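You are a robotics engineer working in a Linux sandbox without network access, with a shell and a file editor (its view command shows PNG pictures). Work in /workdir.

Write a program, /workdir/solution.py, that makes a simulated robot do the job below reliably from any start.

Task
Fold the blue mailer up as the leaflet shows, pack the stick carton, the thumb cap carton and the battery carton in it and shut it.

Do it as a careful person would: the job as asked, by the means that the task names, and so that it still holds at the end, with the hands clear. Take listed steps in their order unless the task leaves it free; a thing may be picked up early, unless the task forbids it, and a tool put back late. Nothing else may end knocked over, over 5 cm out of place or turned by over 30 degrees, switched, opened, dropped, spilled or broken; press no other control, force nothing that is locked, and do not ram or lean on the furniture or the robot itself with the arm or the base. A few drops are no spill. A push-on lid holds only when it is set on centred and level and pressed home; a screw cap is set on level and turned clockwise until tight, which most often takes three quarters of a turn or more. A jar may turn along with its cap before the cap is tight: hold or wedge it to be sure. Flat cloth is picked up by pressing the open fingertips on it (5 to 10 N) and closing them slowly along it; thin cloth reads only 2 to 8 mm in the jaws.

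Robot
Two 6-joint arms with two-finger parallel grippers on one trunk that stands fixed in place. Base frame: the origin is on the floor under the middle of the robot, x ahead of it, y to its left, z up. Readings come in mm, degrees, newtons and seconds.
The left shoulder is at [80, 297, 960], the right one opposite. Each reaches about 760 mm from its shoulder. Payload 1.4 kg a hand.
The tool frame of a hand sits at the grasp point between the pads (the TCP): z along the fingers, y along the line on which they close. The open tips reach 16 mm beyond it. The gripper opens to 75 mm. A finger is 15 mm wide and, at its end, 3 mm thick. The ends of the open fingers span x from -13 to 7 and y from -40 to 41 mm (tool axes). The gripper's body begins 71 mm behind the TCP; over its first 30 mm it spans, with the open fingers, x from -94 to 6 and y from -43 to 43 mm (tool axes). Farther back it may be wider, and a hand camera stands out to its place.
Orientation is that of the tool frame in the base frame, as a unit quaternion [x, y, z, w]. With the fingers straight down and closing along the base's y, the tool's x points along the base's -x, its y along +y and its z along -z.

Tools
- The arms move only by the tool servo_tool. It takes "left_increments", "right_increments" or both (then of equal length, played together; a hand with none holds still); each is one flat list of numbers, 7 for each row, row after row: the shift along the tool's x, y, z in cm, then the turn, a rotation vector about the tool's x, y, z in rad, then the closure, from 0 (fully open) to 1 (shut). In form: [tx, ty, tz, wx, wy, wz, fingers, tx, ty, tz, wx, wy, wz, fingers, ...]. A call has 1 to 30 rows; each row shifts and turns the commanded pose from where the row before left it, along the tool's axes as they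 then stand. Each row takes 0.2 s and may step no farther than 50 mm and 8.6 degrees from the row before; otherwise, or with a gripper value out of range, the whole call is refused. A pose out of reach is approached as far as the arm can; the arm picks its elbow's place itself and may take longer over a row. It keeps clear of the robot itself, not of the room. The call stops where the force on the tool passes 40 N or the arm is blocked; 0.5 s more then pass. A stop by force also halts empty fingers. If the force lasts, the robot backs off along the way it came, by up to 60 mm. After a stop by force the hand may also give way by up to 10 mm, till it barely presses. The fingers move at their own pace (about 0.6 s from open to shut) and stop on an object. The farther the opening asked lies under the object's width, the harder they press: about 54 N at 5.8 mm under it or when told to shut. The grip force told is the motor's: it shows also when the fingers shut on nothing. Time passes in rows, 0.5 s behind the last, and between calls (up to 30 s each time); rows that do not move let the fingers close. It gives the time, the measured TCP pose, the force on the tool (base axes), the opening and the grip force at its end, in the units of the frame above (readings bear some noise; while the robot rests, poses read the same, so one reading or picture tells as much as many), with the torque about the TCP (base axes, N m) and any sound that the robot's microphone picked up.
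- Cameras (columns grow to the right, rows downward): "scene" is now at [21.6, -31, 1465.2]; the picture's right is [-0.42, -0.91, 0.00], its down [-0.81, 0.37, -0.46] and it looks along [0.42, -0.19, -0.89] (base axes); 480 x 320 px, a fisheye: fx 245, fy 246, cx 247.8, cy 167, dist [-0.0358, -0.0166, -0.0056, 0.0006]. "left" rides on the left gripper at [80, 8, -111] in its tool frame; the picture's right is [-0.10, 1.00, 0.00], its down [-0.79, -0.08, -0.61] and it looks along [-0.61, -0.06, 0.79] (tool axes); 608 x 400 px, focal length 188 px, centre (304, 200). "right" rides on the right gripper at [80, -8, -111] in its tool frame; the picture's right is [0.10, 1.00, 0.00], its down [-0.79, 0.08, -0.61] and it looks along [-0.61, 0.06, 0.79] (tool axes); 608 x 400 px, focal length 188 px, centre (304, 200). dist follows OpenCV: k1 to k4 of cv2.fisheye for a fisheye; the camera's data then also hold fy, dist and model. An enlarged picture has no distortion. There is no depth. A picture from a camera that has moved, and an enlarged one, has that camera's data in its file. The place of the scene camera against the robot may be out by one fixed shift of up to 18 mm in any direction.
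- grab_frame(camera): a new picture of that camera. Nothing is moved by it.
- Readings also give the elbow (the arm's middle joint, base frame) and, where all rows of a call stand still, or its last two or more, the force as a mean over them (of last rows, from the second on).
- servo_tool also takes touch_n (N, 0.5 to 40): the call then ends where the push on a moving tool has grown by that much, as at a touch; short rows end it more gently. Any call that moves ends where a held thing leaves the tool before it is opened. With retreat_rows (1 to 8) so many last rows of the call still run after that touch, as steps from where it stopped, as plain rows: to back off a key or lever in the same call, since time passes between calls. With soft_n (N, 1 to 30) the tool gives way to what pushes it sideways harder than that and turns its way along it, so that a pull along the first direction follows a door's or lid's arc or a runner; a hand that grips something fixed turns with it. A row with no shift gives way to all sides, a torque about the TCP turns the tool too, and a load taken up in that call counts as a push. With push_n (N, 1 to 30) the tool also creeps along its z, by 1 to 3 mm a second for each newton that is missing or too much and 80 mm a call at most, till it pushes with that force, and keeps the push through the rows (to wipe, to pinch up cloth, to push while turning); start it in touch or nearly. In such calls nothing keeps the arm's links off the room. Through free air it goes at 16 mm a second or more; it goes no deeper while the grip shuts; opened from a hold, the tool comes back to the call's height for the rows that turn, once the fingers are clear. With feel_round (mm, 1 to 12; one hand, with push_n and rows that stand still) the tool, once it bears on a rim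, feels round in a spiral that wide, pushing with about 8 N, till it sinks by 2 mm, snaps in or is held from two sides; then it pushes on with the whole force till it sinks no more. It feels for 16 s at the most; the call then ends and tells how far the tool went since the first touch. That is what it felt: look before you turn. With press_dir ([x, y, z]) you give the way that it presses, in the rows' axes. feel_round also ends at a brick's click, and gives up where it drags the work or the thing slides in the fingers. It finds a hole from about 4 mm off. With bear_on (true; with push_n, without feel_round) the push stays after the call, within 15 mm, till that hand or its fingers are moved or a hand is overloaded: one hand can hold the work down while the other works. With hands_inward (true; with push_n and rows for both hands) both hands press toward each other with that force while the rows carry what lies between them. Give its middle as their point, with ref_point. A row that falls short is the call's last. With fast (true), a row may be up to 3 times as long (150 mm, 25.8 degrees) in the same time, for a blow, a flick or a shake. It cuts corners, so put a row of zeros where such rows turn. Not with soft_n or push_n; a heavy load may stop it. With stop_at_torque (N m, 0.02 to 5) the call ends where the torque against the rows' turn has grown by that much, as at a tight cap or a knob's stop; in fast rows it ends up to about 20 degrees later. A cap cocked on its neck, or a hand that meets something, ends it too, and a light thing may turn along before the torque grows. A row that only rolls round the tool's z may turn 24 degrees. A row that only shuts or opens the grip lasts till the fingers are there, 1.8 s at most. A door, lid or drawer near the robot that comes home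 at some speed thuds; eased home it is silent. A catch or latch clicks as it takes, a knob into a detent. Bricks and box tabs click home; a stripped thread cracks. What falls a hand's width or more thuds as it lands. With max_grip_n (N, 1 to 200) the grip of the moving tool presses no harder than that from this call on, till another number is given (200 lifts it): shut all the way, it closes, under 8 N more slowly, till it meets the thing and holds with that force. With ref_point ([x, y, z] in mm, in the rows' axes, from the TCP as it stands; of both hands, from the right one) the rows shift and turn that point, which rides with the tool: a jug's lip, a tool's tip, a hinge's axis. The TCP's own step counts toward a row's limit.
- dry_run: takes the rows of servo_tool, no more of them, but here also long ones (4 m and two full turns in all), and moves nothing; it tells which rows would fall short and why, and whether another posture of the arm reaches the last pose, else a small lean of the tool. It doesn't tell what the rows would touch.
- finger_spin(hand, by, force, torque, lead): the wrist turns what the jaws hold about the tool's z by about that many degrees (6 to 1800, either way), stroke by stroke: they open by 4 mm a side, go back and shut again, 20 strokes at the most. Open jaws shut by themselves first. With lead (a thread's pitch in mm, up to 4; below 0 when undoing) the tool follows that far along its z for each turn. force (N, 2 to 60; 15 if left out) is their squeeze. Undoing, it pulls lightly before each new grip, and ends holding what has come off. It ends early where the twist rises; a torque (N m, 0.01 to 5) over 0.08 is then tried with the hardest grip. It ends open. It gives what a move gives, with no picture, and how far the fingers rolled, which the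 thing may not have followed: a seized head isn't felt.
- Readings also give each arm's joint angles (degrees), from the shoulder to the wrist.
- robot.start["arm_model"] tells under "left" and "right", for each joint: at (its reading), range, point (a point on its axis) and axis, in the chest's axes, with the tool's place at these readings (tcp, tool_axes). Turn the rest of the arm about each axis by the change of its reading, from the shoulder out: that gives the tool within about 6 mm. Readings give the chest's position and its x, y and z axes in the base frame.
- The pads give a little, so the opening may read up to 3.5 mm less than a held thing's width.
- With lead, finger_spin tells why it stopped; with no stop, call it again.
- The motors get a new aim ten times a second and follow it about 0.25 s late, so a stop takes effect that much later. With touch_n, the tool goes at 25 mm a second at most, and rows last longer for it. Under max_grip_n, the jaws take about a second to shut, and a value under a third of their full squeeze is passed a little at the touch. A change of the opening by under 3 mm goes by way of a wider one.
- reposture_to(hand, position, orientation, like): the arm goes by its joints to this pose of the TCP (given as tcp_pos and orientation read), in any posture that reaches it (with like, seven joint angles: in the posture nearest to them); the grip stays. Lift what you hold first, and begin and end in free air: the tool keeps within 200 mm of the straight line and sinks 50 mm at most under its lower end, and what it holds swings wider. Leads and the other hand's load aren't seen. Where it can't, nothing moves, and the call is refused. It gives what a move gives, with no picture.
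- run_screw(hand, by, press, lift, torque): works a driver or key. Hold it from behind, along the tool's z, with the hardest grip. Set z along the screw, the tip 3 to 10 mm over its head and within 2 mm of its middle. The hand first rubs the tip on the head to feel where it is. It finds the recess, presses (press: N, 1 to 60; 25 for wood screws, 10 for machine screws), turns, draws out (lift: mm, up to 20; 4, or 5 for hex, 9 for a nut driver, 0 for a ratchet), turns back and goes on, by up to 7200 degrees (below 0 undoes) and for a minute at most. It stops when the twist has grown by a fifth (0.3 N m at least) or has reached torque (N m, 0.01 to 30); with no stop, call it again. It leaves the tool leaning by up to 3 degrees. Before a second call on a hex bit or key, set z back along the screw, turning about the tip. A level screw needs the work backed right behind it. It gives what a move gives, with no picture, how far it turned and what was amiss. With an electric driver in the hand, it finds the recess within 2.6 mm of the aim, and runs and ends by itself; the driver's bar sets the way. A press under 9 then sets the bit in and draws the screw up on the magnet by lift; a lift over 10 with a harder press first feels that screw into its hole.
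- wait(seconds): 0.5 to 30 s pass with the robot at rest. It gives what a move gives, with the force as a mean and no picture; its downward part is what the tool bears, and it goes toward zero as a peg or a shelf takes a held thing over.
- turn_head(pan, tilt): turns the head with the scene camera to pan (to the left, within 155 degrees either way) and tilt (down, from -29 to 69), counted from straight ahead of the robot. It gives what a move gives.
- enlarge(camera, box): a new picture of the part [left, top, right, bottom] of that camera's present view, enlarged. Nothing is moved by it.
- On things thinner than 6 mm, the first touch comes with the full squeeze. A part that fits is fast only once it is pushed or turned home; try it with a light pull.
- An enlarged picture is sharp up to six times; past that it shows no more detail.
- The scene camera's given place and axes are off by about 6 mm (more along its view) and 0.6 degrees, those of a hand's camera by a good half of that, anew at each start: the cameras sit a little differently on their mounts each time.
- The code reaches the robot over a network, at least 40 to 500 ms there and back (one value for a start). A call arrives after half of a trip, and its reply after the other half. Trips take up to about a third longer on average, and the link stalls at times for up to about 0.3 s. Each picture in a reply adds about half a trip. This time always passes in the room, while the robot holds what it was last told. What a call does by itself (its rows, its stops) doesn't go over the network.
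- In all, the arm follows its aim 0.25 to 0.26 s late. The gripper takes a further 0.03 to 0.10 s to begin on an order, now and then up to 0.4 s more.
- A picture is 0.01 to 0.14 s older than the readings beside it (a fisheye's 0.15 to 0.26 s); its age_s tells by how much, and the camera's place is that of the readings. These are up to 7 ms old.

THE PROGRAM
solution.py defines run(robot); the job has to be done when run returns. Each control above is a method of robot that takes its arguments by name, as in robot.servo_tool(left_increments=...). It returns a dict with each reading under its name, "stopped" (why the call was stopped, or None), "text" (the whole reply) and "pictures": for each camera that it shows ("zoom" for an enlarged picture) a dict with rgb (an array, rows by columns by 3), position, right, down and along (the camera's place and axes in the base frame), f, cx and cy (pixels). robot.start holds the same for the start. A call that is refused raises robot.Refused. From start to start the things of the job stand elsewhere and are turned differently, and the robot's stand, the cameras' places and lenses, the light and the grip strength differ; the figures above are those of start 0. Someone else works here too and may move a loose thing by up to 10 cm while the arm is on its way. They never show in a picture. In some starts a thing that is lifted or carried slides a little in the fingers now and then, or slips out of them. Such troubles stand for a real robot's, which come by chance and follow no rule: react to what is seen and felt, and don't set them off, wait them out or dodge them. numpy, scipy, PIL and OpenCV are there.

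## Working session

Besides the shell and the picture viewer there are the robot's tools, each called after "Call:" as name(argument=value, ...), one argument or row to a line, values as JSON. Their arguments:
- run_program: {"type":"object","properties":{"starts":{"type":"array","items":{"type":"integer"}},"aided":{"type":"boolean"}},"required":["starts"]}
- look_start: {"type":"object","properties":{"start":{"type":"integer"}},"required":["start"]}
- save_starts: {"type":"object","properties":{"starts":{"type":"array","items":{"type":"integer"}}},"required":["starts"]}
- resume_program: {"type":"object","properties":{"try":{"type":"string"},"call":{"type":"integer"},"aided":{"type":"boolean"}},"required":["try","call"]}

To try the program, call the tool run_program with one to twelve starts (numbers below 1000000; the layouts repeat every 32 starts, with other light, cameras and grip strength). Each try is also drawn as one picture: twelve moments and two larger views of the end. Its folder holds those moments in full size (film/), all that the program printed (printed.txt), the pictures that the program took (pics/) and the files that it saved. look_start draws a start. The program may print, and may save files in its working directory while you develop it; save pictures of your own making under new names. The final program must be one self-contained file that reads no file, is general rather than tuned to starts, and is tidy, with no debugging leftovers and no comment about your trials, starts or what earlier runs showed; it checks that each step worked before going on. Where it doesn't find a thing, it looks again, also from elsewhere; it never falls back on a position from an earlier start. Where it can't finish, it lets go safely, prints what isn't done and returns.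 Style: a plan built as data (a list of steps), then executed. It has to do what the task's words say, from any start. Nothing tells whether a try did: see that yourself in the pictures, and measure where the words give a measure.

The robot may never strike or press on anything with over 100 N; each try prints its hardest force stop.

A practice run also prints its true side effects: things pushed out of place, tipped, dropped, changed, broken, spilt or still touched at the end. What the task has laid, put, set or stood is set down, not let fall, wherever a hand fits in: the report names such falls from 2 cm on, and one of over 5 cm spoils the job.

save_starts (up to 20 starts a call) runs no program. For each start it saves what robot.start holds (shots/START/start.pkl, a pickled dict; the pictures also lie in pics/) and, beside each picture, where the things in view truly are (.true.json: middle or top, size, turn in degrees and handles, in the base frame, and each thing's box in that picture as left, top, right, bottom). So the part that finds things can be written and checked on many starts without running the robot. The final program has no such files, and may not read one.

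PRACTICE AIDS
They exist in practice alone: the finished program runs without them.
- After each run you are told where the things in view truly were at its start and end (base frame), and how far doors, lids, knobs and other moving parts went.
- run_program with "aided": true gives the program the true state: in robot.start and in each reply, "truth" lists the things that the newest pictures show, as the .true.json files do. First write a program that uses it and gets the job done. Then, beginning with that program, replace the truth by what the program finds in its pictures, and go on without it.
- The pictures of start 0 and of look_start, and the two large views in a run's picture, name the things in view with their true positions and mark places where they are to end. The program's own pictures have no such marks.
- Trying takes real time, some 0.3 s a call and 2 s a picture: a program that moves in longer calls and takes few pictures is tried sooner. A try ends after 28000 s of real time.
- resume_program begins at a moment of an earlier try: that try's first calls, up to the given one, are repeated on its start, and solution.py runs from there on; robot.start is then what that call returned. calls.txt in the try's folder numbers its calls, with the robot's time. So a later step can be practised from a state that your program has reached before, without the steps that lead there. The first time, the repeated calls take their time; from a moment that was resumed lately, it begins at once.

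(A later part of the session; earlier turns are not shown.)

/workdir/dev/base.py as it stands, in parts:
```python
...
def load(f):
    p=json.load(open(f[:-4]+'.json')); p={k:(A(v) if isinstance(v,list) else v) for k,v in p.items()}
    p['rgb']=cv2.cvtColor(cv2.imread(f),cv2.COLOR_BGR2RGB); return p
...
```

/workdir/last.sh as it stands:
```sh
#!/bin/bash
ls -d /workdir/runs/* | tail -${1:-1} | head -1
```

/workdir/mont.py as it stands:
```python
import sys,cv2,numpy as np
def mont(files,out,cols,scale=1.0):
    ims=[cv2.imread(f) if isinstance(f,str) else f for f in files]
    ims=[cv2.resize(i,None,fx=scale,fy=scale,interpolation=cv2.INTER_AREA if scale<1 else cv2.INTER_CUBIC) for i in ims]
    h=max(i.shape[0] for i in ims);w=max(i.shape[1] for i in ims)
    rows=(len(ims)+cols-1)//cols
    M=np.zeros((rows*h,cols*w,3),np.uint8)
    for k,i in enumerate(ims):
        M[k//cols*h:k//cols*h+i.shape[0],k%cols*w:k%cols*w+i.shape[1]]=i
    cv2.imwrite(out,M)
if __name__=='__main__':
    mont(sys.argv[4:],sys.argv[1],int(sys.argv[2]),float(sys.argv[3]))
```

```bash
cd /workdir; for r in 032 052 055 066; do echo "=== $r"; cut -c1-230 runs/${r}_start11/printed.txt | head -70; done
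```

```text
=== 032
   choose (9.0, 1, -30) 8.3
down tcp[-34.9 -93.5  18. ] d[-3.  -3.7 -0.6] rot[-0.8  0.8  0.5] F[-2.8 -2.3 16.6] w74.5 M(407,59,741) -83 t0 
shut tcp[-35.9 -89.7  18.1] d[-4.  -2.5 -0.6] rot[-0.5  1.   0.6] F[-2.7 -4.4 10.5] w66.9 M(407,59,742) -83 t0 
stroke tcp[-35.3 -59.8  40.7] d[-3.4 -0.1  0.9] rot[ 0.1  0.6 -0.2] F[-1.4 -1.8 10.5] w66.9 M(407,59,741) -83 t0 FW=53
shut tcp[-32.5 -86.9  20.5] d[-0.5 -3.2  0.1] rot[-0.5  0.1 -0.2] F[-0.7 -2.5 10.2] w64.6 M(406,58,742) -82 t0 FW=20
stroke tcp[-31.8 -58.4  39.2] d[0.1 0.6 0.3] rot[ 0.5 -0.5 -0.9] F[-0.5 -3.7 11.6] w64.2 M(406,58,741) -82 t0 FW=70
   choose (9.0, 1, -30) 10.0
down tcp[109.2  74.5  18.1] d[-1.4 -4.6 -0.4] rot[-1.2  0.1 -0.1] F[-1.3 -0.5  9.2] w52.8 M(406,58,741) -82 t0 FW=32
shut tcp[114.2  76.1  18.5] d[ 5.1 -3.  -0.3] rot[-0.4 -0.8 -0.4] F[ 0.7 -0.7  4. ] w31.5 M(406,60,742) -82 t0 FW=32
stroke tcp[80.  72.7 13. ] d[ -1.7  -6.4 -15.5] rot[-0.4  1.1 -0. ] F[1.9 1.4 6.3] w0.0 M(405,61,742) -82 t0 FW=31
shut tcp[107.9  74.9  19.3] d[ 1.6 -4.2 -1.1] rot[-0.5 -0.3 -0.5] F[-2.3 -1.9  4.8] w10.3 M(407,56,742) -83 t0 FW=31
stroke tcp[78.5 72.7 12.8] d[ -2.3  -6.4 -14.3] rot[-0.2  1.2 -0.3] F[ 2.9 -0.2  8.1] w0.0 M(406,57,742) -83 t0 FW=31
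## lifted call 52 M(407,57,742) -82 t0 FW=31
hold tip[-12.1 -34.5  -0.5] aim[ -6.3 -23.6   7. ] F[-3.2 -3.2 28.1] w50 M(407,56,741) -82 t0 FW=31
under tip[99.8 94.4  7.4] aim[97.  93.5  5. ] F[ 1.3  4.6 -0.3] w0 M(408,56,741) -82 t0 FW=31
to 30 tip[81.7 85.9 24.6] aim[86.  90.  18.7] F[ 0.4  5.5 -2.4] w0 M(408,56,741) -82 t0 FW=31
to 60 tip[66.4 71.  41. ] aim[71.6 81.  38.5] F[ 0.3  5.  -2.1] w0 M(408,56,741) -82 t0 FW=31
to 90 tip[61.  44.1 46.4] aim[66.  60.  51.5] F[ 1.5  6.7 -2.5] w0 M(408,56,741) -82 t0 FW=31
to 120 tip[68.5 -3.5 26.3] aim[66.  32.3 48.2] F[-0.5  1.7 -0.8] w0 M(408,56,741) -82 t0 FW=31
to 155 tip[ 79.4 -28.1   4.5] aim[66.   8.3 27.2] F[0.2 4.1 6.7] w0 M(408,56,741) -82 t0 FW=31
free tip[170.2  78.6  49.7] aim[170.   79.   49.3] F[-2. -7.  1.] w0 M(408,56,741) -82 t0 FW=31
## bw call 72 M(409,56,742) -82 t0 
=== 052
hold tip[ 56.8 100.8   0.8] aim[ 52.1 106.    6.8] F[ 0.8 -2.9 21.5] w14 M(397,56,742) -92 t0 FW=31
up tip[-28.9 -24.   54.8] aim[-29.7 -25.   52.1] F[-0.1 -5.7  1.4] w56 M(397,56,742) -92 t1 BW=1 FW=89
pinch tcp[-36.7 -49.8  68.3] d[0.5 1.7 2.1] rot[ 0.1 -0.1  0.2] F[ 1.8 -0.6 -0.3] w2.7 M(397,56,742) -92 t1 FW=90
placed tip[-28.  -46.9  52. ] aim[-29.7 -51.5  52.1] F[-1.2  0.1  5.8] w3 M(358,80,741) -90 t0 FW=88
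## placed call 69 M(358,80,741) -90 t0 FW=88
hold tip[ 63.1 112.8  -3.8] aim[ 58. 116.   3.] F[-1.1  2.7 23.4] w74 M(358,80,742) -90 t0 FW=88
100 tcp[-36.9  66.7 168.6] d[ 0.3 -4.   1. ] rot[-0.4 -0.  -0.3] F[ 0.4 -7.   1.4] w2.7 M(415,80,793) -90 t96 BW=96 FW=-3 Lid=1 RLW=1
120 tcp[-36.9  91.9 164. ] d[  0.3 -13.7   8.7] rot[-2.1  0.  -0.1] F[-0.3 -8.3  6.5] w2.7 M(425,80,791) -90 t108 BW=108 FW=-12 Lid=1 RLW=1
N tcp[-36.8  91.1 162.7] d[  0.3 -14.5   7.4] rot[-2.8  0.  -0.1] F[-0.5 -3.7 13. ] w2.7 M(425,80,791) -90 t108 BW=108 FW=-12 Lid=1 RLW=1
free tcp[-36.4 111.  151.3] d[ 0.8  5.4 -4. ] rot[ 0.9 -0.3 -0.2] F[-0.1  0.2  5.3] w2.7 M(439,80,784) -90 t124 BW=124 FW=-32 Lid=1
## t95 call 77 M(439,80,784) -90 t125 BW=124 FW=-33 Lid=1
phi 140 tcp[-36.4 134.  134.3] d[ 0.8 -0.3  2.1] rot[ 0.1 -0.3 -0.1] F[ 0.2  0.2 10.6] w2.7 M(449,80,777) -90 t139 BW=138 FW=-46 LOW=-3 Lid=1 RLW=1 ROW=-2
phi 155 tcp[-34.  154.8 123.5] d[ 3.1  5.4 14. ] rot[ 2.2 -0.9 -0.2] F[-1.8  1.3 14. ] w2.7 M(465,80,784) -90 t162 BW=140 FW=-70 LBE=-4 LFE=2 LOW=-2 Lid=22 RLW=1 ROW=-2
relaxed tcp[-34.6  58.3 168.9] d[ 2.6  6.2 -0.2] rot[ 1.1 -1.  -0.1] F[0.3 3.4 1.2] w2.7 M(413,80,793) -89 t97 BW=97 FW=-7 LFE=2 LOW=-1 Lid=10 ROW=-1
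   >> stops so far: 1
   >> stopped in row 21 (left hand): the arm was blocked; the commanded pose is now the measured one
STOPPED stopped in row 21 (left hand): the arm was blocked; the commanded pose is now the measured one
down tcp[-17.3  49.7 122.5] d[0. 0. 0.] rot[0. 0. 0.] F[ 0.  -0.2  2.7] w2.7 M(423,37,784) -92 t156 BW=139 FW=-92 LBE=-4 LFE=1 LOW=-1 Lid=17 RFE=1 ROW=-1
## bw call 84 M(423,37,784) -92 t156 BW=139 FW=-92 LBE=-4 LFE=1 LOW=-1 Lid=17 RFE=1 ROW=-1
=== 055
phi 145 tcp[-36.1 137.  132.3] d[ 1.  -2.3  7.1] rot[ 0.3 -0.1 -0.1] F[-0.7 -0.4 14.5] w2.7 M(451,80,778) -90 t142 BW=139 FW=-49 LBE=-1 LOW=-3 Lid=3 ROW=-3
waited tcp[-36.1 137.  132.3] d[ 1.  -2.3  7.1] rot[ 0.3 -0.1 -0.1] F[-0.7 -0.4 14.5] w2.7 M(453,80,779) -90 t145 BW=140 FW=-52 LBE=-3 LOW=-3 Lid=5 ROW=-2
back 100 tcp[-35.8  24.8 152.7] d[ 1.4 -3.   0.2] rot[-0.3 -0.7 -0.3] F[1.6 2.3 2.6] w2.7 M(417,79,792) -90 t100 BW=100 FW=-49 LOW=-1 ROW=-1
back 70 tcp[-35.2 -30.  144.9] d[ 2.  -3.4 -1.9] rot[-0.9 -0.6 -0.6] F[1.  0.3 1.6] w2.7 M(391,78,789) -90 t67 BW=68 FW=-17 LOW=-1
back 40 tcp[-35.8 -70.6 113.6] d[ 1.4 -6.1 -7.1] rot[-1.5 -0.3 -0.6] F[-0.8 -0.5  2.3] w2.7 M(367,80,772) -90 t35 BW=68 FW=22 ROW=1
down tcp[-34.6 -52.2  66. ] d[ 2.6 -0.7 -0.2] rot[ 0.1 -0.6 -0.3] F[ 0.6 -2.7  6.7] w2.7 M(358,78,741) -90 t0 BW=68 FW=89
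placed tip[-28.  -52.4  52.6] aim[-29.7 -51.5  52.1] F[-0.2 -0.3  7.5] w3 M(392,64,741) -92 t0 BW=68 FW=90
## bw call 90 M(392,64,741) -92 t0 BW=68 FW=90
later  M(392,64,741) -92 t0 BW=68 FW=90
released  M(394,65,742) -93 t0 BW=68 FW=49 RLW=1 RWT=1
later  M(394,65,742) -93 t0 BW=68 FW=49 RLW=1 RWT=1
=== 066
open tcp[-35.3 -37.   69.7] d[-2.2  1.  -1.3] rot[ 0.3  0.3 -0.1] F[-1.  -3.5 -0.3] w29.6 M(392,64,743) -92 t1 BW=68 FW=90 ROW=1 RWT=1
to 125 tcp[-36.6  -6.9  59.5] d[-3.5  0.4 -2.8] rot[ 0.1  0.9 -0.2] F[-0.5 -6.   1.9] w29.6 M(393,64,742) -92 t0 BW=68 FW=125 RWT=1
to 155 tcp[-36.8   2.   44.4] d[-3.7 -8.9  2.7] rot[-2.   0.7  0.2] F[-1.  -8.7 17.6] w30.4 M(393,64,741) -92 t0 BW=68 FW=143 LFE=-10 RFE=-10 RWT=1
free tcp[-32.7 -51.2  69.8] d[ 0.4 -0.2 -1.1] rot[ 0.  -0.1 -0.1] F[-0.2  2.6 -0.1] w29.6 M(393,65,742) -92 t0 BW=68 FW=89 LFE=-14 RFE=-14 RLW=1 RWT=1
pinch tcp[-77.2 -50.5  61. ] d[-0.9  1.  -1.3] rot[ 0.7  0.1 -0.3] F[ 0.1  0.1 12.6] w2.7 M(393,65,741) -92 t0 BW=68 FW=89 LFE=-12 RFE=-14 RWT=1
## over call 100 M(393,65,742) -92 t0 BW=68 FW=90 LFE=-12 RFE=-14 RLW=1 RWT=1
to 153 tip[61.2 48.5 32.2] aim[58.2 37.1 28.9] F[ 1.3 -1.3  0.5] w0 M(395,22,742) -89 t0 BW=57 FW=90 LFE=-12 LOW=1 RBE=144 RFE=-14 RLW=1 RWT=1
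free tip[157.2  28.4 102.4] aim[156.3  28.1 102.5] F[ 0.4  0.6 -1.3] w0 M(395,22,742) -89 t0 FW=90 LFE=-12 LOW=1 RBE=84 RFE=-14 RLW=1 RWT=1
to 145 tip[ 53.  -38.7  22.8] aim[ 60.8 -25.   21.5] F[ 1.7 -0.4  0.5] w0 M(395,22,742) -89 t0 BW=63 FW=90 LFE=-11 LOW=1 RBE=84 RFE=164 RWT=1
free tip[159.4 -18.   91.2] aim[159.  -18.5  91.5] F[-0.8 -0.3 -2.2] w0 M(395,22,742) -90 t0 FW=90 LFE=-11 LOW=1 RBE=84 RFE=96 RLW=1 RWT=1
## right call 117 M(395,22,742) -90 t0 FW=90 LFE=-11 LOW=1 RBE=84 RFE=96 RLW=1 RWT=1
grasp tcp[ 74.2 -53.3  62.1] d[-2.1 -1.8 -0.2] rot[-0.7  0.2  0.1] F[ 0.8 -0.7 15.9] w2.7 M(395,22,742) -90 t0 BW=64 FW=90 LFE=-11 LOW=1 RBE=84 RFE=50 RWT=1
## handed call 120 M(395,22,742) -90 t0 BW=64 FW=90 LFE=-11 RBE=84 RFE=50 RLW=1 RWT=1
to 153 tip[-60.6  48.2  33.7] aim[-58.2  38.1  29.4] F[-1.7  1.3  0.4] w0 M(396,22,741) -90 t0 BW=59 FW=91 LBE=147 LFE=-11 RBE=84 RFE=51 ROW=1
free tip[-154.4   27.1  103. ] aim[-156.3   29.2  103.3] F[ 1.2 -1.1 -1.1] w0 M(396,22,742) -90 t0 FW=91 LBE=86 LFE=-11 RBE=84 RFE=51 ROW=1 RWT=1
to 145 tip[-53.2 -37.   22.8] aim[-60.8 -25.   21.5] F[-2.4 -0.1  0.7] w0 M(397,22,742) -90 t0 BW=63 FW=91 LBE=86 LFE=169 RBE=84 RFE=51 ROW=1 RWT=1
free tip[-157.7  -18.7   91.2] aim[-159.   -18.5   91.5] F[ 1.3 -0.3 -3.2] w0 M(397,22,742) -90 t0 BW=63 FW=91 LBE=86 LFE=98 RBE=84 RFE=51 ROW=1 RWT=1
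## left call 133 M(397,22,742) -90 t0 BW=63 FW=91 LBE=86 LFE=98 RBE=84 RFE=51 ROW=1 RWT=1
ear tcp[-86.   40.6  60.3] d[-1.  -1.4 -1.8] rot[-0.1  0.3  0.1] F[0.6 0.1 1.9] w2.3 M(397,22,741) -90 t0 BW=63 FW=91 LBE=91 LFE=98 RBE=84 RFE=51 ROW=1
up tcp[-85.5  12.3  46.5] d[-0.5 -3.5 -4.9] rot[-0.2 -0.2 -0.3] F[-1.9 -2.2 12.7] w2.3 M(397,22,741) -90 t0 BW=90 FW=90 LBE=91 LFE=98 RBE=84 RFE=51 ROW=1
## earheld call 137 M(397,22,742) -90 t0 BW=91 FW=89 LBE=90 LFE=98 RFE=75 RLW=1
lifted tcp[-88.7  10.   72.5] d[-3.  -5.8 -6.9] rot[-1.1  0.8  0.1] F[ 1.   0.5 -2.7] w2.3 M(395,20,756) -88 t12 BW=77 FW=89 LBE=88 LFE=98 LOW=1 RWT=1
lowered tcp[-92.   15.4  46.7] d[-7.  -0.4 -4.7] rot[0.1 0.5 2. ] F[-3.1 -3.  17. ] w2.3 M(402,31,742) -89 t0 BW=91 FW=89 LBE=92 LFE=98 Lid=-1 RIW=5 ROW=8 RWT=6
120 tcp[72.7 -8.1 65.4] d[-0.8 -0.7  4.2] rot[0.  0.1 0.1] F[ 5.5 -5.5  3.4] w49.0 M(402,32,741) -89 t0 BW=91 LBE=93 LFE=98 RBE=90 RFE=90 RIW=16 RLW=-2 ROW=90 RWT=93
150 tcp[73.1 -9.6 24. ] d[ 0.4 -1.6 -1.9] rot[-0.6 -0.5  0.3] F[0.8 0.5 1.8] w31.9 M(402,32,741) -89 t0 BW=91 FW=84 LBE=93 LFE=98 RBE=90 RFE=90 RIW=68 ROW=90 RWT=94
## prelock1 call 145 M(402,32,741) -89 t0 BW=91 FW=84 LBE=93 LFE=98 RBE=90 RFE=90 RIW=68 ROW=90 RWT=94
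11 tcp[79.1 -7.6 24.8] d[-4.6  0.4 -3. ] rot[ 0.   1.  -0.1] F[-1.5  1.2  0. ] w25.5 M(402,32,741) -90 t0 BW=91 FW=84 LBE=93 LFE=98 RBE=90 RFE=90 RIW=82 ROW=90 RWT=85
14 tcp[80.5 -8.  24.6] d[-4.2  0.  -2.2] rot[-0.2  1.2 -0.2] F[-1.1  0.8  1. ] w22.4 M(402,32,741) -90 t0 BW=91 FW=84 LBE=93 LFE=98 RBE=90 RFE=90 RIW=88 ROW=90 RWT=81
18 tcp[83.5 -8.9 24.5] d[-1.2 -0.9 -2.4] rot[-0.4  0.6 -0.2] F[0.1 0.1 0.1] w12.5 M(402,32,741) -90 t0 BW=91 FW=84 LBE=93 LFE=98 RBE=90 RFE=90 RIW=108 ROW=90 RWT=69
24 tcp[85.9 -8.5 24.6] d[ 1.2 -0.5 -2.2] rot[-0.4  0.3 -0.3] F[-0.8  0.2 -0.7] w8.7 M(402,32,741) -90 t0 BW=91 FW=84 LBE=93 LFE=98 RBE=90 RFE=90 RIW=111 ROW=90 RWT=69
lock tcp[ 85.7 -10.4  22.5] d[ 1.  -2.4 -4.4] rot[-0.9  0.2 -0.2] F[-1.7  2.1  7.6] w8.7 M(402,31,741) -90 t0 BW=91 FW=84 LBE=93 LFE=98 RBE=90 RFE=90 RIW=111 ROW=90 RWT=70
up tcp[ 85.5  -8.1 113. ] d[ 0.8 -0.1 -0.9] rot[-0.4  0.1 -0.3] F[-0.5 -1.1 -2.2] w24.7 M(402,31,741) -90 t0 BW=91 LBE=93 LFE=98 RBE=90 RFE=90 RIW=109 RLW=-2 ROW=90 RWT=69
pressed tcp[131.8   6.9 114.6] d[ 44.5   8.7 -10.9] rot[-0.9 -6.8 -6.9] F[ 8.9  2.8 -3.2] w0.0 M(408,35,743) -87 t1 BW=91 LBE=92 LFE=98 LLW=-1 LOW=1 RBE=90 RFE=90 RIW=109 RLW=-1 ROW=90 RWT=70
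## rolled call 153 M(408,35,743) -87 t1 BW=91 LBE=92 LFE=98 LLW=-1 LOW=1 RBE=90 RFE=90 RIW=109 RLW=-1 ROW=90 RWT=70
Traceback (most recent call last):
  File "solution.py", line 1035, in run
    roll(j,1,lambda **k:E(j,1,90,**k)); done('rolled'); need('RWT',80)
                                                        ~~~~^^^^^^^^^^
  File "solution.py", line 591, in need
    assert FAKE or (v and v[0]>lo),(n,v)
           ^^^^^^^^^^^^^^^^^^^^^^^
AssertionError: ('RWT', [69.5])
```

```bash
cd /workdir; for r in 068 069 075 076; do echo "=== $r"; cut -c1-200 runs/${r}_start11/printed.txt | head -40; done; cat zs.sh; ls runs/066_start11/pics | head -20; ls runs/066_start11
```

```text
=== 068
24 g18 tcp[ 85.1 -11.   26.5] d[ 1.4 -3.  -7.4] rot[-1.1 -0.1 -0.5] F[-0.6  1.1 -2.9] w9.1 M(401,31,741) -90 t0 BW=91 FW=84 LBE=93 LFE=98 RFE=90 RIW=111 ROW=90 RWT=69
5 g17 tcp[ 85.8 -10.6  26.9] d[ 1.1 -2.6 -6.9] rot[-1.1 -0.1 -0.6] F[-1.6  3.  -3.7] w9.1 M(401,31,742) -90 t0 BW=91 FW=84 LBE=93 LFE=98 RFE=90 RIW=111 ROW=90 RWT=69
down8 g17 tcp[ 86.6 -11.6  24.9] d[ 1.9 -3.6 -7.9] rot[-1.1  0.1 -0.6] F[-2.   2.1  3.7] w9.1 M(401,31,741) -90 t0 BW=91 FW=84 LBE=93 LFE=98 RFE=90 RIW=111 ROW=90 RWT=69
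open13 g0 tcp[ 86.7 -10.7  26.3] d[ 2.  -2.7 -5.5] rot[-0.9 -0.1 -0. ] F[-1.   1.2 -1.3] w12.9 M(401,31,741) -90 t0 BW=91 FW=84 LBE=93 LFE=98 RFE=90 RIW=110 ROW=90 RWT=69
6 g8 tcp[ 86.7 -10.4  27.5] d[ 2.  -2.4 -8.4] rot[-0.9 -0.  -0.1] F[-1.7  1.4 -0.4] w9.5 M(401,31,742) -90 t0 BW=91 FW=84 LBE=93 LFE=98 RFE=90 RIW=111 ROW=90 RWT=69
down5 g8 tcp[ 86.1 -11.9  25.6] d[ 1.4 -3.9 -8.2] rot[-1.1  0.  -0.1] F[-1.8  2.2  0.4] w9.5 M(401,31,741) -91 t0 BW=91 FW=84 LBE=93 LFE=98 RFE=90 RIW=111 ROW=90 RWT=69
down10 g8 tcp[ 86.4 -12.8  23.7] d[ 1.7 -4.8 -6.1] rot[-1.3  0.  -0.1] F[-0.5  1.6  7.9] w9.5 M(401,31,741) -91 t0 BW=91 FW=84 LBE=93 LFE=98 RFE=90 RIW=110 ROW=90 RWT=70
down14 g7 tcp[ 85.9 -13.6  20.5] d[ 1.2 -5.6 -5.4] rot[-1.3  0.2 -0.3] F[-0.1  1.5 13.3] w9.1 M(401,31,741) -91 t0 BW=91 FW=84 LBE=93 LFE=98 RFE=90 RIW=107 ROW=90 RWT=73
up tcp[ 85.7 -33.1 113.5] d[ 1.  -0.1 -0.4] rot[-0.3  0.   0. ] F[-1.3  1.7 -2.5] w25.5 M(401,31,741) -91 t0 BW=91 LBE=94 LFE=98 RFE=90 RIW=105 RLW=-2 ROW=90 RWT=74
   >> heard: click
press tip[ 84.5 -17.9  70.6] aim[ 84. -12.  75.] F[ 0.4 -2.2 20.4] w0 M(401,31,741) -91 t0 BW=91 LBE=94 LFE=98 RFE=90 RIW=98 RLW=-2 ROW=90 RWT=81
pressed tcp[ 87.3 -18.  124.7] d[ 0.5 -0.1  0.1] rot[-0.4  0.2  0. ] F[-0.5 -0.4 -1.7] w0.0 M(401,31,741) -91 t0 BW=91 LBE=94 LFE=98 RFE=90 RIW=98 RLW=-2 ROW=90 RWT=82
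## rolled call 157 M(401,31,741) -91 t0 BW=91 LBE=94 LFE=98 RFE=90 RIW=98 RLW=-2 ROW=90 RWT=82
=== 069
grasp tcp[ 86.7 -13.8  48.5] d[ 1.9 -2.8 -3.4] rot[-0.5 -0.5 -1.2] F[-0.8  0.3 16.1] w8.7 M(401,31,741) -91 t0 BW=91 LBE=94 LFE=98 RFE=90 RIW=99 RLW=-1 ROW=90 RWT=81
## side call 161 M(401,31,741) -91 t0 BW=91 FW=84 LBE=86 LFE=98 Lid=-2 RFE=90 RIW=99 RLW=-1 ROW=90 RWT=81
lifted tcp[ 89.6 -15.2  75.1] d[ 4.  -4.2 -4.7] rot[-1.1 -1.2  0. ] F[-1.1  0.1 -1.5] w8.7 M(392,31,767) -90 t2 BW=91 FW=84 Lid=-1 RFE=89 RIW=100 RLW=-1 ROW=90 RWT=81
lowered tcp[ 89.5 -15.6  48.3] d[ 4.7 -4.6 -3.6] rot[-0.9 -1.2 -0.3] F[ 1.  -2.5 16. ] w8.7 M(395,27,742) -91 t0 BW=91 FW=84 LIW=6 LOW=9 LWT=6 Lid=-1 RFE=90 RIW=99 RLW=-1 ROW=90 RWT=82
120 tcp[-73.   -8.7  64. ] d[ 0.5 -1.3  2.8] rot[-0.1 -0.5 -0.1] F[-4.9 -2.   2.8] w49.0 M(396,27,741) -91 t0 FW=84 LBE=90 LFE=97 LIW=19 LLW=-2 LOW=90 LWT=93 RFE=90 RIW=99 ROW=90 RWT=82
150 tcp[-72.1  -9.   25.6] d[ 0.6 -1.  -0.3] rot[-0.3  0.3 -0.2] F[-2.8 -1.5  2.6] w34.2 M(396,27,741) -91 t0 FW=84 LBE=90 LFE=93 LIW=66 LOW=90 LWT=93 RFE=90 RIW=99 RLW=-1 ROW=90 RWT=82
## prelock2 call 169 M(396,27,741) -91 t0 FW=84 LBE=90 LFE=93 LIW=66 LOW=90 LWT=93 RFE=90 RIW=99 RLW=-1 ROW=90 RWT=82
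hard tcp[-84.8  -7.8  31.5] d[-0.1  0.2 -2.3] rot[-0.1  0.1  0.3] F[ 1.8  1.3 -1.2] w12.9 M(396,27,741) -91 t0 FW=84 LBE=90 LFE=90 LIW=109 LOW=90 LWT=70 RFE=90 RIW=99 RLW=-1 ROW=90 RWT=82
   >> heard: click
slid tcp[-85.1 -13.   20. ] d[-0.4 -5.  -3.9] rot[-1.3 -0.1 -0.5] F[ 0.4  1.2 18.2] w9.1 M(396,27,741) -91 t0 FW=84 LBE=90 LFE=89 LIW=91 LOW=90 LWT=90 RFE=90 RIW=99 RLW=-1 ROW=90 RWT=82
up tcp[-83.8 -34.2 113.3] d[ 0.9 -1.2 -0.5] rot[-0.1 -0.1 -0.1] F[ 1.  -0.1 -1.2] w25.5 M(396,27,741) -91 t0 FW=84 LFE=89 LIW=90 LLW=-1 LOW=90 LWT=90 RFE=90 RIW=99 RLW=-1 ROW=90 RWT=82
press tip[-84.9 -19.5  66. ] aim[-84. -10.  75.] F[-0.2 -3.2 28.6] w0 M(396,27,741) -91 t0 LBE=90 LFE=90 LIW=90 LLW=-1 LOW=90 LWT=90 RFE=90 RIW=99 RLW=-1 ROW=90 RWT=82
pressed tcp[-85.9 -15.3 124. ] d[ 0.8 -0.5 -1. ] rot[ 0.1 -0.3 -0.1] F[-0.5 -1.9 -2. ] w0.0 M(396,27,741) -91 t0 FW=84 LFE=90 LIW=90 LLW=-1 LOW=90 LWT=90 RFE=90 RIW=99 RLW=-1 ROW=90 RWT=82
## rolled2 call 175 M(396,27,741) -91 t0 FW=84 LFE=90 LIW=90 LLW=-1 LOW=90 LWT=90 RFE=90 RIW=99 RLW=-1 ROW=90 RWT=82
## box call 177 M(396,27,741) -91 t0 LBE=90 LFE=90 LIW=90 LLW=-1 LOW=90 LWT=90 RFE=90 RIW=99 RLW=-1 ROW=90 RWT=80
pinch tcp[-128.5   48.9  136.1] d[ 0.2 -2.6 -4. ] rot[-0.2 -0.  -0.1] F[ 0.2 -0.5  0.6] w2.3 M(396,26,742) -89 t1 LBE=90 LIW=90 LLW=-1 LOW=90 LWT=90 Lid=-1 RFE=90 RIW=99 RLW=1 ROW=90 RWT=80
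pinch tcp[129.   51.1 137.2] d[ 0.3 -0.3 -3. ] rot[-0.5 -0.2 -0.3] F[ 0.4 -1.6  1.6] w2.3 M(396,26,742) -89 t1 LBE=90 LIW=90 LLW=-1 LOW=90 LWT=90 Lid=-1 RFE=90 RIW=99 RLW=1 ROW=90 RWT=80
moved tcp[-130.    49.1  142.9] d[-1.3 -2.4 -2.3] rot[-0.1  0.2  0.1] F[-2.2 -5.1 -0.4] w2.3 M(425,1,748) -89 t1 LBE=90 LIW=90 LLW=-1 LOW=90 LWT=90 Lid=-1 RFE=90 RIW=99 ROW=90 RWT=80
   >> stops so far: 1
   >> stopped in row 20 (left hand): the arm was blocked (arm near the other arm); the commanded pose is now the measured one
STOPPED stopped in row 20 (left hand): the arm was blocked (arm near the other arm); the commanded pose is now the measured one
folded tcp[-81.2   1.8 139.3] d[0. 0. 0.] rot[0. 0. 0.] F[0.7 1.6 0.6] w2.3 M(422,-1,746) -88 t5 LFE=90 LIW=90 LLW=86 LOW=90 LWT=90 Lid=1 RFE=90 RIW=99 RLW=89 ROW=90 RWT=80
folded tcp[ 80.9   4.8 140.4] d[0. 0. 0.] rot[0. 0. 0.] F[-0.7  0.9  0.4] w2.3 M(422,-1,746) -88 t5 LFE=90 LIW=90 LLW=86 LOW=90 LWT=90 Lid=1 RFE=90 RIW=99 RLW=89 ROW=90 RWT=80
   >> stops so far: 1
STOPPED ['left hand out of reach, approached as far as the arm can: row 2 (row 2: the arm would meet the other arm; short by 7.0 mm and 4.0 degrees)']
pulled tcp[-77.5   1.7 138.1] d[0. 0. 0.] rot[0. 0. 0.] F[ 0.7  1.9 -0.2] w2.3 M(425,1,743) -91 t2 LFE=90 LIW=90 LLW=92 LOW=90 LWT=90 RFE=90 RIW=99 RLW=93 ROW=90 RWT=80
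pulled tcp[ 74.6  -1.2 138.5] d[0. 0. 0.] rot[0. 0. 0.] F[0.5 0.7 1.8] w2.3 M(425,1,743) -91 t2 LFE=90 LIW=90 LLW=92 LOW=90 LWT=90 RFE=90 RIW=99 RLW=93 ROW=90 RWT=80
   >> stops so far: 1
STOPPED ['left hand out of reach, approached as far as the arm can: row 1 (row 1: the arm would meet the other arm; short by 3.0 mm and 3.0 degrees)']
free tcp[-78.6  -6.1 130.7] d[0. 0. 0.] rot[0. 0. 0.] F[ 2.3  3.3 -0.6] w17.1 M(426,2,742) -92 t0 LFE=90 LIW=90 LLW=91 LOW=90 LWT=90 RFE=90 RIW=99 RLW=91 ROW=90 RWT=80
   >> stops so far: 1
away tcp[-118.9  -65.4  170.1] d[ 1.3 -0.1  4.2] rot[ 0.6 -0.6  0.1] F[0.8 2.6 1. ] w14.1 M(379,0,741) -91 t0 LFE=90 LIW=90 LLW=49 LOW=90 LWT=90 RFE=90 RIW=99 RLW=50 ROW=90 RWT=80 TF=-1
## wings call 189 M(379,0,741) -91 t0 LFE=90 LIW=90 LLW=49 LOW=90 LWT=90 RFE=90 RIW=99 RLW=50 ROW=90 RWT=80 TF=-1
=== 075
grasp tcp[-73.1 -49.8  69.1] d[5.7 1.7 5.4] rot[ 1.  -1.5 -0.4] F[-3.8 -0.7 25.2] w2.3 M(401,27,742) -91 t1 BW=91 FW=91 LFE=90 LIW=88 LLW=-1 LOW=90 LWT=92 RFE=90 RLW=-1 RWT=80
pinch tcp[ 46.4  51.3 213.6] d[ 0.4  0.  -5.2] rot[-0.7 -0.6 -0.2] F[0.1 1.1 2. ] w2.3 M(402,27,742) -91 t0 BW=90 FW=90 LFE=90 LIW=88 LLW=-1 LOW=90 LWT=91 Lid=-2 RLW=-1 RWT=80 TF=1
bent tcp[ 44.2  73.  156.4] d[3.4 3.6 8.3] rot[ 1.4  0.7 -1. ] F[ 3.4 -3.4  5.2] w2.3 M(404,27,741) -90 t0 BW=83 FW=90 LBE=89 LFE=89 LIW=89 LOW=90 LWT=90 Lid=-25 RLW=-1 RWT=80 TF=121
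back tcp[ 45.7 -11.8 178.6] d[3.1 8.3 1.3] rot[ 0.2  0.3 -1.7] F[-4.2  7.7 -1. ] w2.3 M(403,26,742) -91 t1 FW=90 LBE=89 LFE=89 LIW=89 LLW=-1 LOW=90 LWT=90 Lid=12 RLW=-1 RWT=80 TF=68
free tcp[ 56.1 -44.8 206.1] d[-1.   1.   1.6] rot[ 0.1  0.2 -0.3] F[-1.6  1.  -1.4] w30.0 M(403,26,742) -91 t1 BW=89 FW=90 LFE=89 LIW=89 LLW=-1 LOW=90 LWT=90 Lid=1 RLW=-1 RWT=80 TF=64
## tucked call 186 M(403,26,742) -91 t1 BW=89 FW=90 LFE=89 LIW=89 LLW=-1 LOW=90 LWT=90 Lid=1 RLW=-1 RWT=80 TF=64
90 tip[ 75.3  39.4 104. ] aim[ 80.1  41.4 103. ] F[ 1.2 -3.7  0.5] w56 M(404,26,742) -91 t1 FW=90 LBE=89 LFE=89 LIW=88 LOW=90 LWT=91 RBE=89 RIW=99 RLW=100 ROW=90 RWT=80
top tcp[ 64.5  53.5 110.8] d[4.5 8.2 0.8] rot[ 1.  -0.7 -1.4] F[ 2.6 -1.8  1.9] w18.6 M(405,27,742) -90 t0 FW=90 LBE=89 LFE=89 LIW=88 LOW=90 LWT=91 Lid=2 RBE=89 RIW=99 RLW=163 RWT=80
free tip[151.5  44.3 103. ] aim[151.5  44.  103. ] F[-1.1 -3.  -0.3] w56 M(405,26,742) -90 t1 FW=90 LBE=89 LFE=89 LIW=88 LOW=90 LWT=91 RBE=89 RIW=99 RLW=96 ROW=90 RWT=80
## wing1 call 194 M(405,26,742) -90 t1 FW=90 LBE=89 LFE=89 LIW=88 LOW=90 LWT=91 RBE=89 RIW=99 RLW=96 ROW=90 RWT=80
grasp tcp[ 73.1 -54.6  67. ] d[-5.7 -3.1  3.3] rot[-0.7  1.3  0.2] F[ 3.5 -2.7 23.7] w2.3 M(406,26,742) -90 t0 FW=90 LBE=89 LFE=89 LIW=88 LOW=90 LWT=92 RBE=89 RFE=90 RIW=94 ROW=90 RWT=85
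90 tip[-75.5  38.5 103.2] aim[-80.1  41.4 103. ] F[-2.6 -0.5  0.3] w56 M(406,27,742) -89 t0 FW=91 LIW=88 LLW=99 LOW=90 LWT=92 Lid=1 RFE=89 RIW=94 RLW=95 ROW=90 RWT=85
top tcp[-63.5  50.1 110.8] d[-3.5  4.9  0.8] rot[1.4 0.2 0.7] F[-3.5 -4.4 -0.9] w17.5 M(407,27,742) -90 t0 FW=90 LIW=88 LLW=163 LOW=90 LWT=92 Lid=-1 RFE=90 RIW=94 RLW=95 ROW=90 RWT=85
free tip[-151.7   41.9  101.1] aim[-151.5   44.   103. ] F[ 1.  -1.6  0.4] w56 M(407,27,742) -89 t0 FW=91 LFE=90 LIW=88 LLW=96 LOW=90 LWT=92 RFE=90 RIW=94 RLW=95 ROW=90 RWT=85
## wing2 call 205 M(407,27,742) -89 t0 FW=91 LFE=90 LIW=88 LLW=96 LOW=90 LWT=92 RFE=90 RIW=94 RLW=95 ROW=90 RWT=85
at tip[-14.4  49.9 193.5] aim[-15.9  51.9 193.5] F[1.2 2.9 1.8] w75 M(409,-17,741) -91 t0 FW=91 LIW=88 LLW=96 LWT=92 Lid=1 RFE=90 RIW=94 RLW=95 ROW=90 RWT=85 TF=73
45 tip[-16.6 -13.8 123.6] aim[-15.9 -16.9 126.6] F[0.9 2.  1. ] w75 M(389,-20,741) -84 t0 LIW=88 LLW=96 LOW=90 LWT=92 Lid=3 RFE=90 RIW=94 RLW=95 ROW=90 RWT=85 TF=72
squeezed tcp[-24.2 -28.2 124.3] d[-0.2 -8.1 -5.1] rot[-1.8 -0.  -0.2] F[1.2 1.5 0.3] w62.7 M(383,-22,742) -84 t0 LFE=90 LIW=88 LLW=97 LOW=90 LWT=92 Lid=17 RFE=90 RLW=95 ROW=90 RWT=85 TF=75
in tcp[-22.9 -36.1 108.8] d[ 1.  -3.6 -0.1] rot[-0.7 -0.3 -0.1] F[ 0.3 -0.   4. ] w62.3 M(388,-22,742) -84 t0 LFE=90 LIW=88 LLW=98 LOW=90 LWT=92 Lid=33 RFE=90 RLW=95 ROW=90 RWT=85 TF=76
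shut tip[-17.7 -37.6  81.7] aim[-15.9 -52.   77.3] F[-4.1 -1.  18.4] w75 M(369,-28,748) -76 t7 LFE=90 LIW=88 LLW=96 LOW=90 LWT=92 Lid=20 RFE=90 RIW=94 RLW=95 ROW=90 RWT=85
end tip[-18.1 -50.6 174.9] aim[-15.9 -52.  177.3] F[-0.9  0.1 -1.4] w75 M(364,-27,741) -75 t0 FW=91 LIW=88 LLW=96 LWT=92 Lid=10 RFE=90 RIW=94 RLW=95 ROW=90 RWT=85 TF=67
## shut call 221 M(364,-27,741) -75 t0 FW=91 LIW=88 LLW=96 LWT=92 Lid=10 RFE=90 RIW=94 RLW=95 ROW=90 RWT=85 TF=67
=== 076
above tip[-86.8 -23.2  81.2] aim[-86.2 -22.   82. ] F[-0.2  0.9  1.4] w0 M(407,27,742) -89 t0 FW=91 LFE=90 LIW=88 LLW=96 LOW=90 LWT=92 RFE=89 RIW=94 RLW=95 ROW=90 RWT=85
landed tip[-86.4 -25.7  72.3] aim[-83. -22.  74.] F[-1.9 -1.3  9.1] w0 M(407,27,741) -89 t0 FW=91 LFE=90 LIW=88 LLW=96 LOW=90 LWT=92 RFE=89 RIW=94 RLW=95 ROW=90 RWT=85
pressed tip[-88.2 -27.9  68.5] aim[-83. -22.  74.] F[-3.5 -3.4 24.3] w0 M(407,27,741) -89 t0 FW=91 LFE=90 LIW=88 LLW=96 LOW=90 LWT=92 RFE=89 RIW=94 RLW=95 ROW=90 RWT=85
## held call 210 M(408,24,741) -90 t0 BW=88 FW=91 LFE=90 LIW=88 LLW=96 LOW=90 LWT=92 Lid=1 RFE=90 RLW=95 RWT=85
at tcp[ 32.1  38.5 171.2] d[-1.6 -0.6 -0.7] rot[-0.4 -0.  -0.2] F[0.5 2.  0.3] w61.2 M(408,24,741) -90 t0 BW=88 FW=91 LFE=90 LIW=88 LLW=96 LOW=90 LWT=92 Lid=2 RLW=95 RWT=85 TF=73
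40 tcp[ 25.  -15.1 140.2] d[0.8 2.4 1.3] rot[ 0.1 -0.4 -0.7] F[-0.5  2.2  3.4] w48.3 M(408,24,741) -90 t0 FW=91 LFE=90 LIW=88 LLW=96 LOW=90 LWT=92 Lid=33 RIW=94 RLW=95 RWT=85 TF=109
   >> stopped in row 8 (right hand): the held thing left the tool; the commanded pose is now the measured one
STOPPED stopped in row 8 (right hand): the held thing left the tool; the commanded pose is now the measured one
   >> stopped in row 2 (right hand): the held thing left the tool; the commanded pose is now the measured one
STOPPED stopped in row 2 (right hand): the held thing left the tool; the commanded pose is now the measured one
squeezed tcp[ 24.4 -22.6 128. ] d[ 0.6 -5.1 -4. ] rot[-1.5 -0.4 -0. ] F[0.3 1.7 3.3] w39.1 M(411,25,741) -89 t0 FW=91 LFE=90 LIW=88 LLW=96 LOW=90 LWT=92 Lid=46 RIW=94 RLW=95 RWT=85 TF=115
in tcp[ 24.4 -36.2 103.6] d[ 0.7 -3.7 -4.2] rot[-1.1 -0.4  0.1] F[-0.  -0.2  3.5] w39.1 M(411,25,741) -89 t0 FW=91 LFE=90 LIW=88 LLW=96 LOW=90 LWT=92 Lid=62 RFE=90 RLW=95 RWT=85 TF=114
open tcp[ 26.5 -38.3 119.5] d[ 1.   7.1 -2.6] rot[ 1.6 -0.4 -0.8] F[ 0.9 -0.3  1.3] w74.9 M(411,25,741) -89 t0 FW=88 LFE=90 LIW=88 LLW=96 LOW=90 LWT=92 Lid=57 RFE=90 RLW=95 RWT=85 TF=108
shut tip[ 19.3 -49.8  70. ] aim[ 14.8 -54.   78.5] F[ 1.  -0.  14.1] w75 M(411,25,741) -89 t0 FW=84 LFE=90 LIW=88 LLW=96 LOW=90 LWT=92 Lid=92 RFE=90 RLW=95 RWT=85 TF=88
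end tip[ 17.4 -51.1 176.6] aim[ 14.8 -54.  178.5] F[ 1.  -0.2 -2.8] w75 M(411,25,741) -90 t0 BW=91 FW=84 LFE=91 LIW=88 LLW=96 LOW=90 LWT=92 Lid=91 RLW=95 RWT=85 TF=88
end tip[ 17.  -50.7 177.6] aim[ 14.8 -54.  178.5] F[ 0.3 -1.  -1.5] w75 M(411,25,741) -90 t0 BW=91 FW=84 LLW=96 LWT=92 Lid=91 RFE=90 RIW=94 RLW=95 ROW=90 RWT=85 TF=88
## shut call 231 M(411,25,741) -90 t0 BW=91 FW=84 LLW=96 LWT=92 Lid=91 RFE=90 RIW=94 RLW=95 ROW=90 RWT=85 TF=88
#!/bin/bash
cd /workdir; python3 mont.py m.png ${1:-4} ${2:-0.9} $(ls $(./last.sh)/pics/*zoom*.png | tail -${3:-12})
130_zoom.json
130_zoom.png
132_zoom.json
132_zoom.png
147_zoom.json
147_zoom.png
150_zoom.json
150_zoom.png
155_zoom.json
155_zoom.png
157_zoom.json
157_zoom.png
160_zoom.json
160_zoom.png
166_zoom.json
166_zoom.png
168_zoom.json
168_zoom.png
173_zoom.json
173_zoom.png
calls.txt
film
film.png
pics
printed.txt
solution.py
st_earheld.pkl
st_handed.pkl
st_left.pkl
st_over.pkl
st_prelock1.pkl
st_right.pkl
st_rolled.pkl
```

```bash
cd /workdir; python3 mont.py m.png 4 0.9 $(ls runs/066_start11/pics/*zoom*.png | head -8) $(ls runs/076_start11/pics/*zoom*.png | sed -n '1p;3p;6p;8p'); ls -la runs/066_start11/pics | head; cat runs/066_start11/pics/130_zoom.json; cat mont.py
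```

```text
total 4460
drwxr-xr-x 2 agent agent   4096 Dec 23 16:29 .
drwxr-xr-x 4 agent agent   4096 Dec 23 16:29 ..
-rw-r--r-- 1 agent agent    198 Jan  1  1970 130_zoom.json
-rw-r--r-- 1 agent agent 272008 Jan  1  1970 130_zoom.png
-rw-r--r-- 1 agent agent    195 Jan  1  1970 132_zoom.json
-rw-r--r-- 1 agent agent 270069 Jan  1  1970 132_zoom.png
-rw-r--r-- 1 agent agent    194 Jan  1  1970 147_zoom.json
-rw-r--r-- 1 agent agent 276101 Jan  1  1970 147_zoom.png
-rw-r--r-- 1 agent agent    194 Jan  1  1970 150_zoom.json
{"position": [28.8, 11.0, 1466.8], "right": [0.1436, -0.9896, 0.0001], "down": [-0.8701, -0.1263, -0.4763], "along": [0.4714, 0.0683, -0.8793], "f": 1269.4, "cx": 249.6, "cy": 204.3, "age_s": 0.213}import sys,cv2,numpy as np
def mont(files,out,cols,scale=1.0):
    ims=[cv2.imread(f) if isinstance(f,str) else f for f in files]
    ims=[cv2.resize(i,None,fx=scale,fy=scale,interpolation=cv2.INTER_AREA if scale<1 else cv2.INTER_CUBIC) for i in ims]
    h=max(i.shape[0] for i in ims);w=max(i.shape[1] for i in ims)
    rows=(len(ims)+cols-1)//cols
    M=np.zeros((rows*h,cols*w,3),np.uint8)
    for k,i in enumerate(ims):
        M[k//cols*h:k//cols*h+i.shape[0],k%cols*w:k%cols*w+i.shape[1]]=i
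    cv2.imwrite(out,M)
if __name__=='__main__':
    mont(sys.argv[4:],sys.argv[1],int(sys.argv[2]),float(sys.argv[3]))
```

View /workdir/m.png

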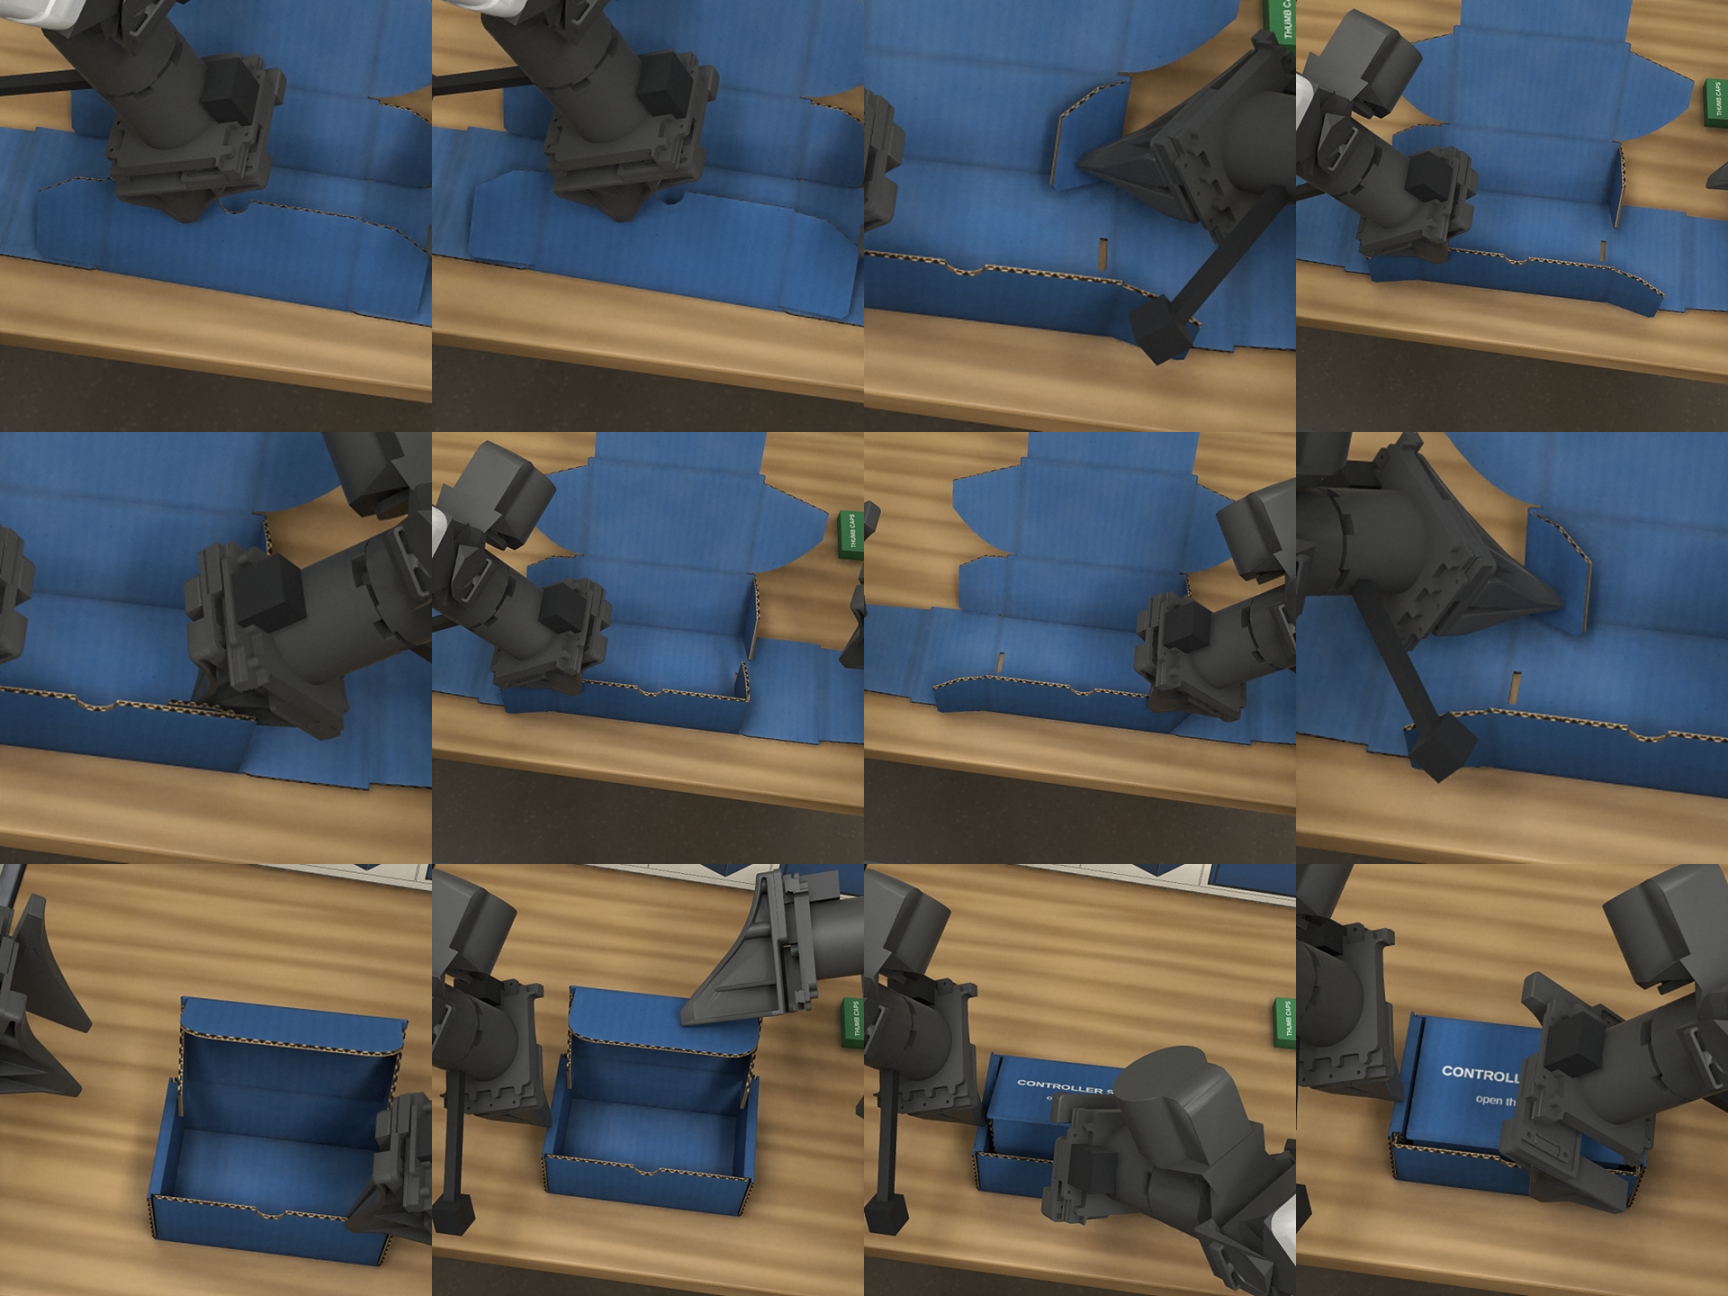

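```bash
cd /workdir; python3 mont.py m.png 4 1.0 $(for s in 0 1 2 5 10 18 19 21 24 27 28 31; do echo shots/$s/pics/000_scene.png; done); cat dev/lay2.py; python3 - <<'E'
import json,glob
for s in range(32):
    names={}
    for f in glob.glob(f'/workdir/shots/{s}/pics/*.true.json'):
        for t in json.load(open(f))['things']:
            if not t['name'].startswith('blue mailer') and 'carton' not in t['name']: names[t['name']]=t
    print(s,[(n,t.get('centre',t.get('top')),t.get('size'),t.get('yaw')) for n,t in names.items()])
E
```

```text
import pickle,json,glob,sys
exec(''.join(open(f).read() for f in sorted(glob.glob('dev/p[0-2]*'))))
for n in range(32):
    st=pickle.load(open(f'shots/{n}/start.pkl','rb'))
    v=View(st['pictures']['scene'],Frame())
    xs=np.arange(100,950,2.);ys=np.arange(-450,650,2.)
    P=np.stack([*np.meshgrid(xs,ys,indexing='ij'),np.full((len(xs),len(ys)),740.)],-1)
    im=v.sample(v.rgb,v.project(P)).astype(float)
    wood=((im[...,0]-im[...,2])/(im.sum(2)+20)>.15)&(im.sum(2)>230)
    wood=cv2.morphologyEx(wood.astype(np.uint8),cv2.MORPH_OPEN,np.ones((3,3)))
    i=np.where(wood.sum(1)>15)[0];k=np.where(wood.sum(0)>15)[0]
    T={t['name']:t for f in glob.glob(f'shots/{n}/pics/*.true.json') for t in json.load(open(f))['things']}
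    m=T['blue mailer']
    s=f"{n:2d} tab x{xs[i[0]]:.0f}..{xs[i[-1]]:.0f} y{ys[k[0]]:.0f}..{ys[k[-1]]:.0f} M({m['centre'][0]:.0f},{m['centre'][1]:.0f},{m['yaw']+90:.0f})"
    for k in('stick','thumb cap','battery'):
        t=T.get(k+' carton')
        if t: c=t['centre']; s+=f" {k[0]}({c[0]:.0f},{c[1]:.0f})r{np.hypot(c[0]-60,c[1]+300):.0f}"
    print(s)
0 []
1 []
2 []
3 []
4 []
5 []
6 []
7 []
8 []
9 []
10 []
11 []
12 []
13 []
14 []
15 []
16 []
17 []
18 []
19 []
20 []
21 []
22 []
23 []
24 []
25 []
26 []
27 []
28 []
29 []
30 []
31 []
```

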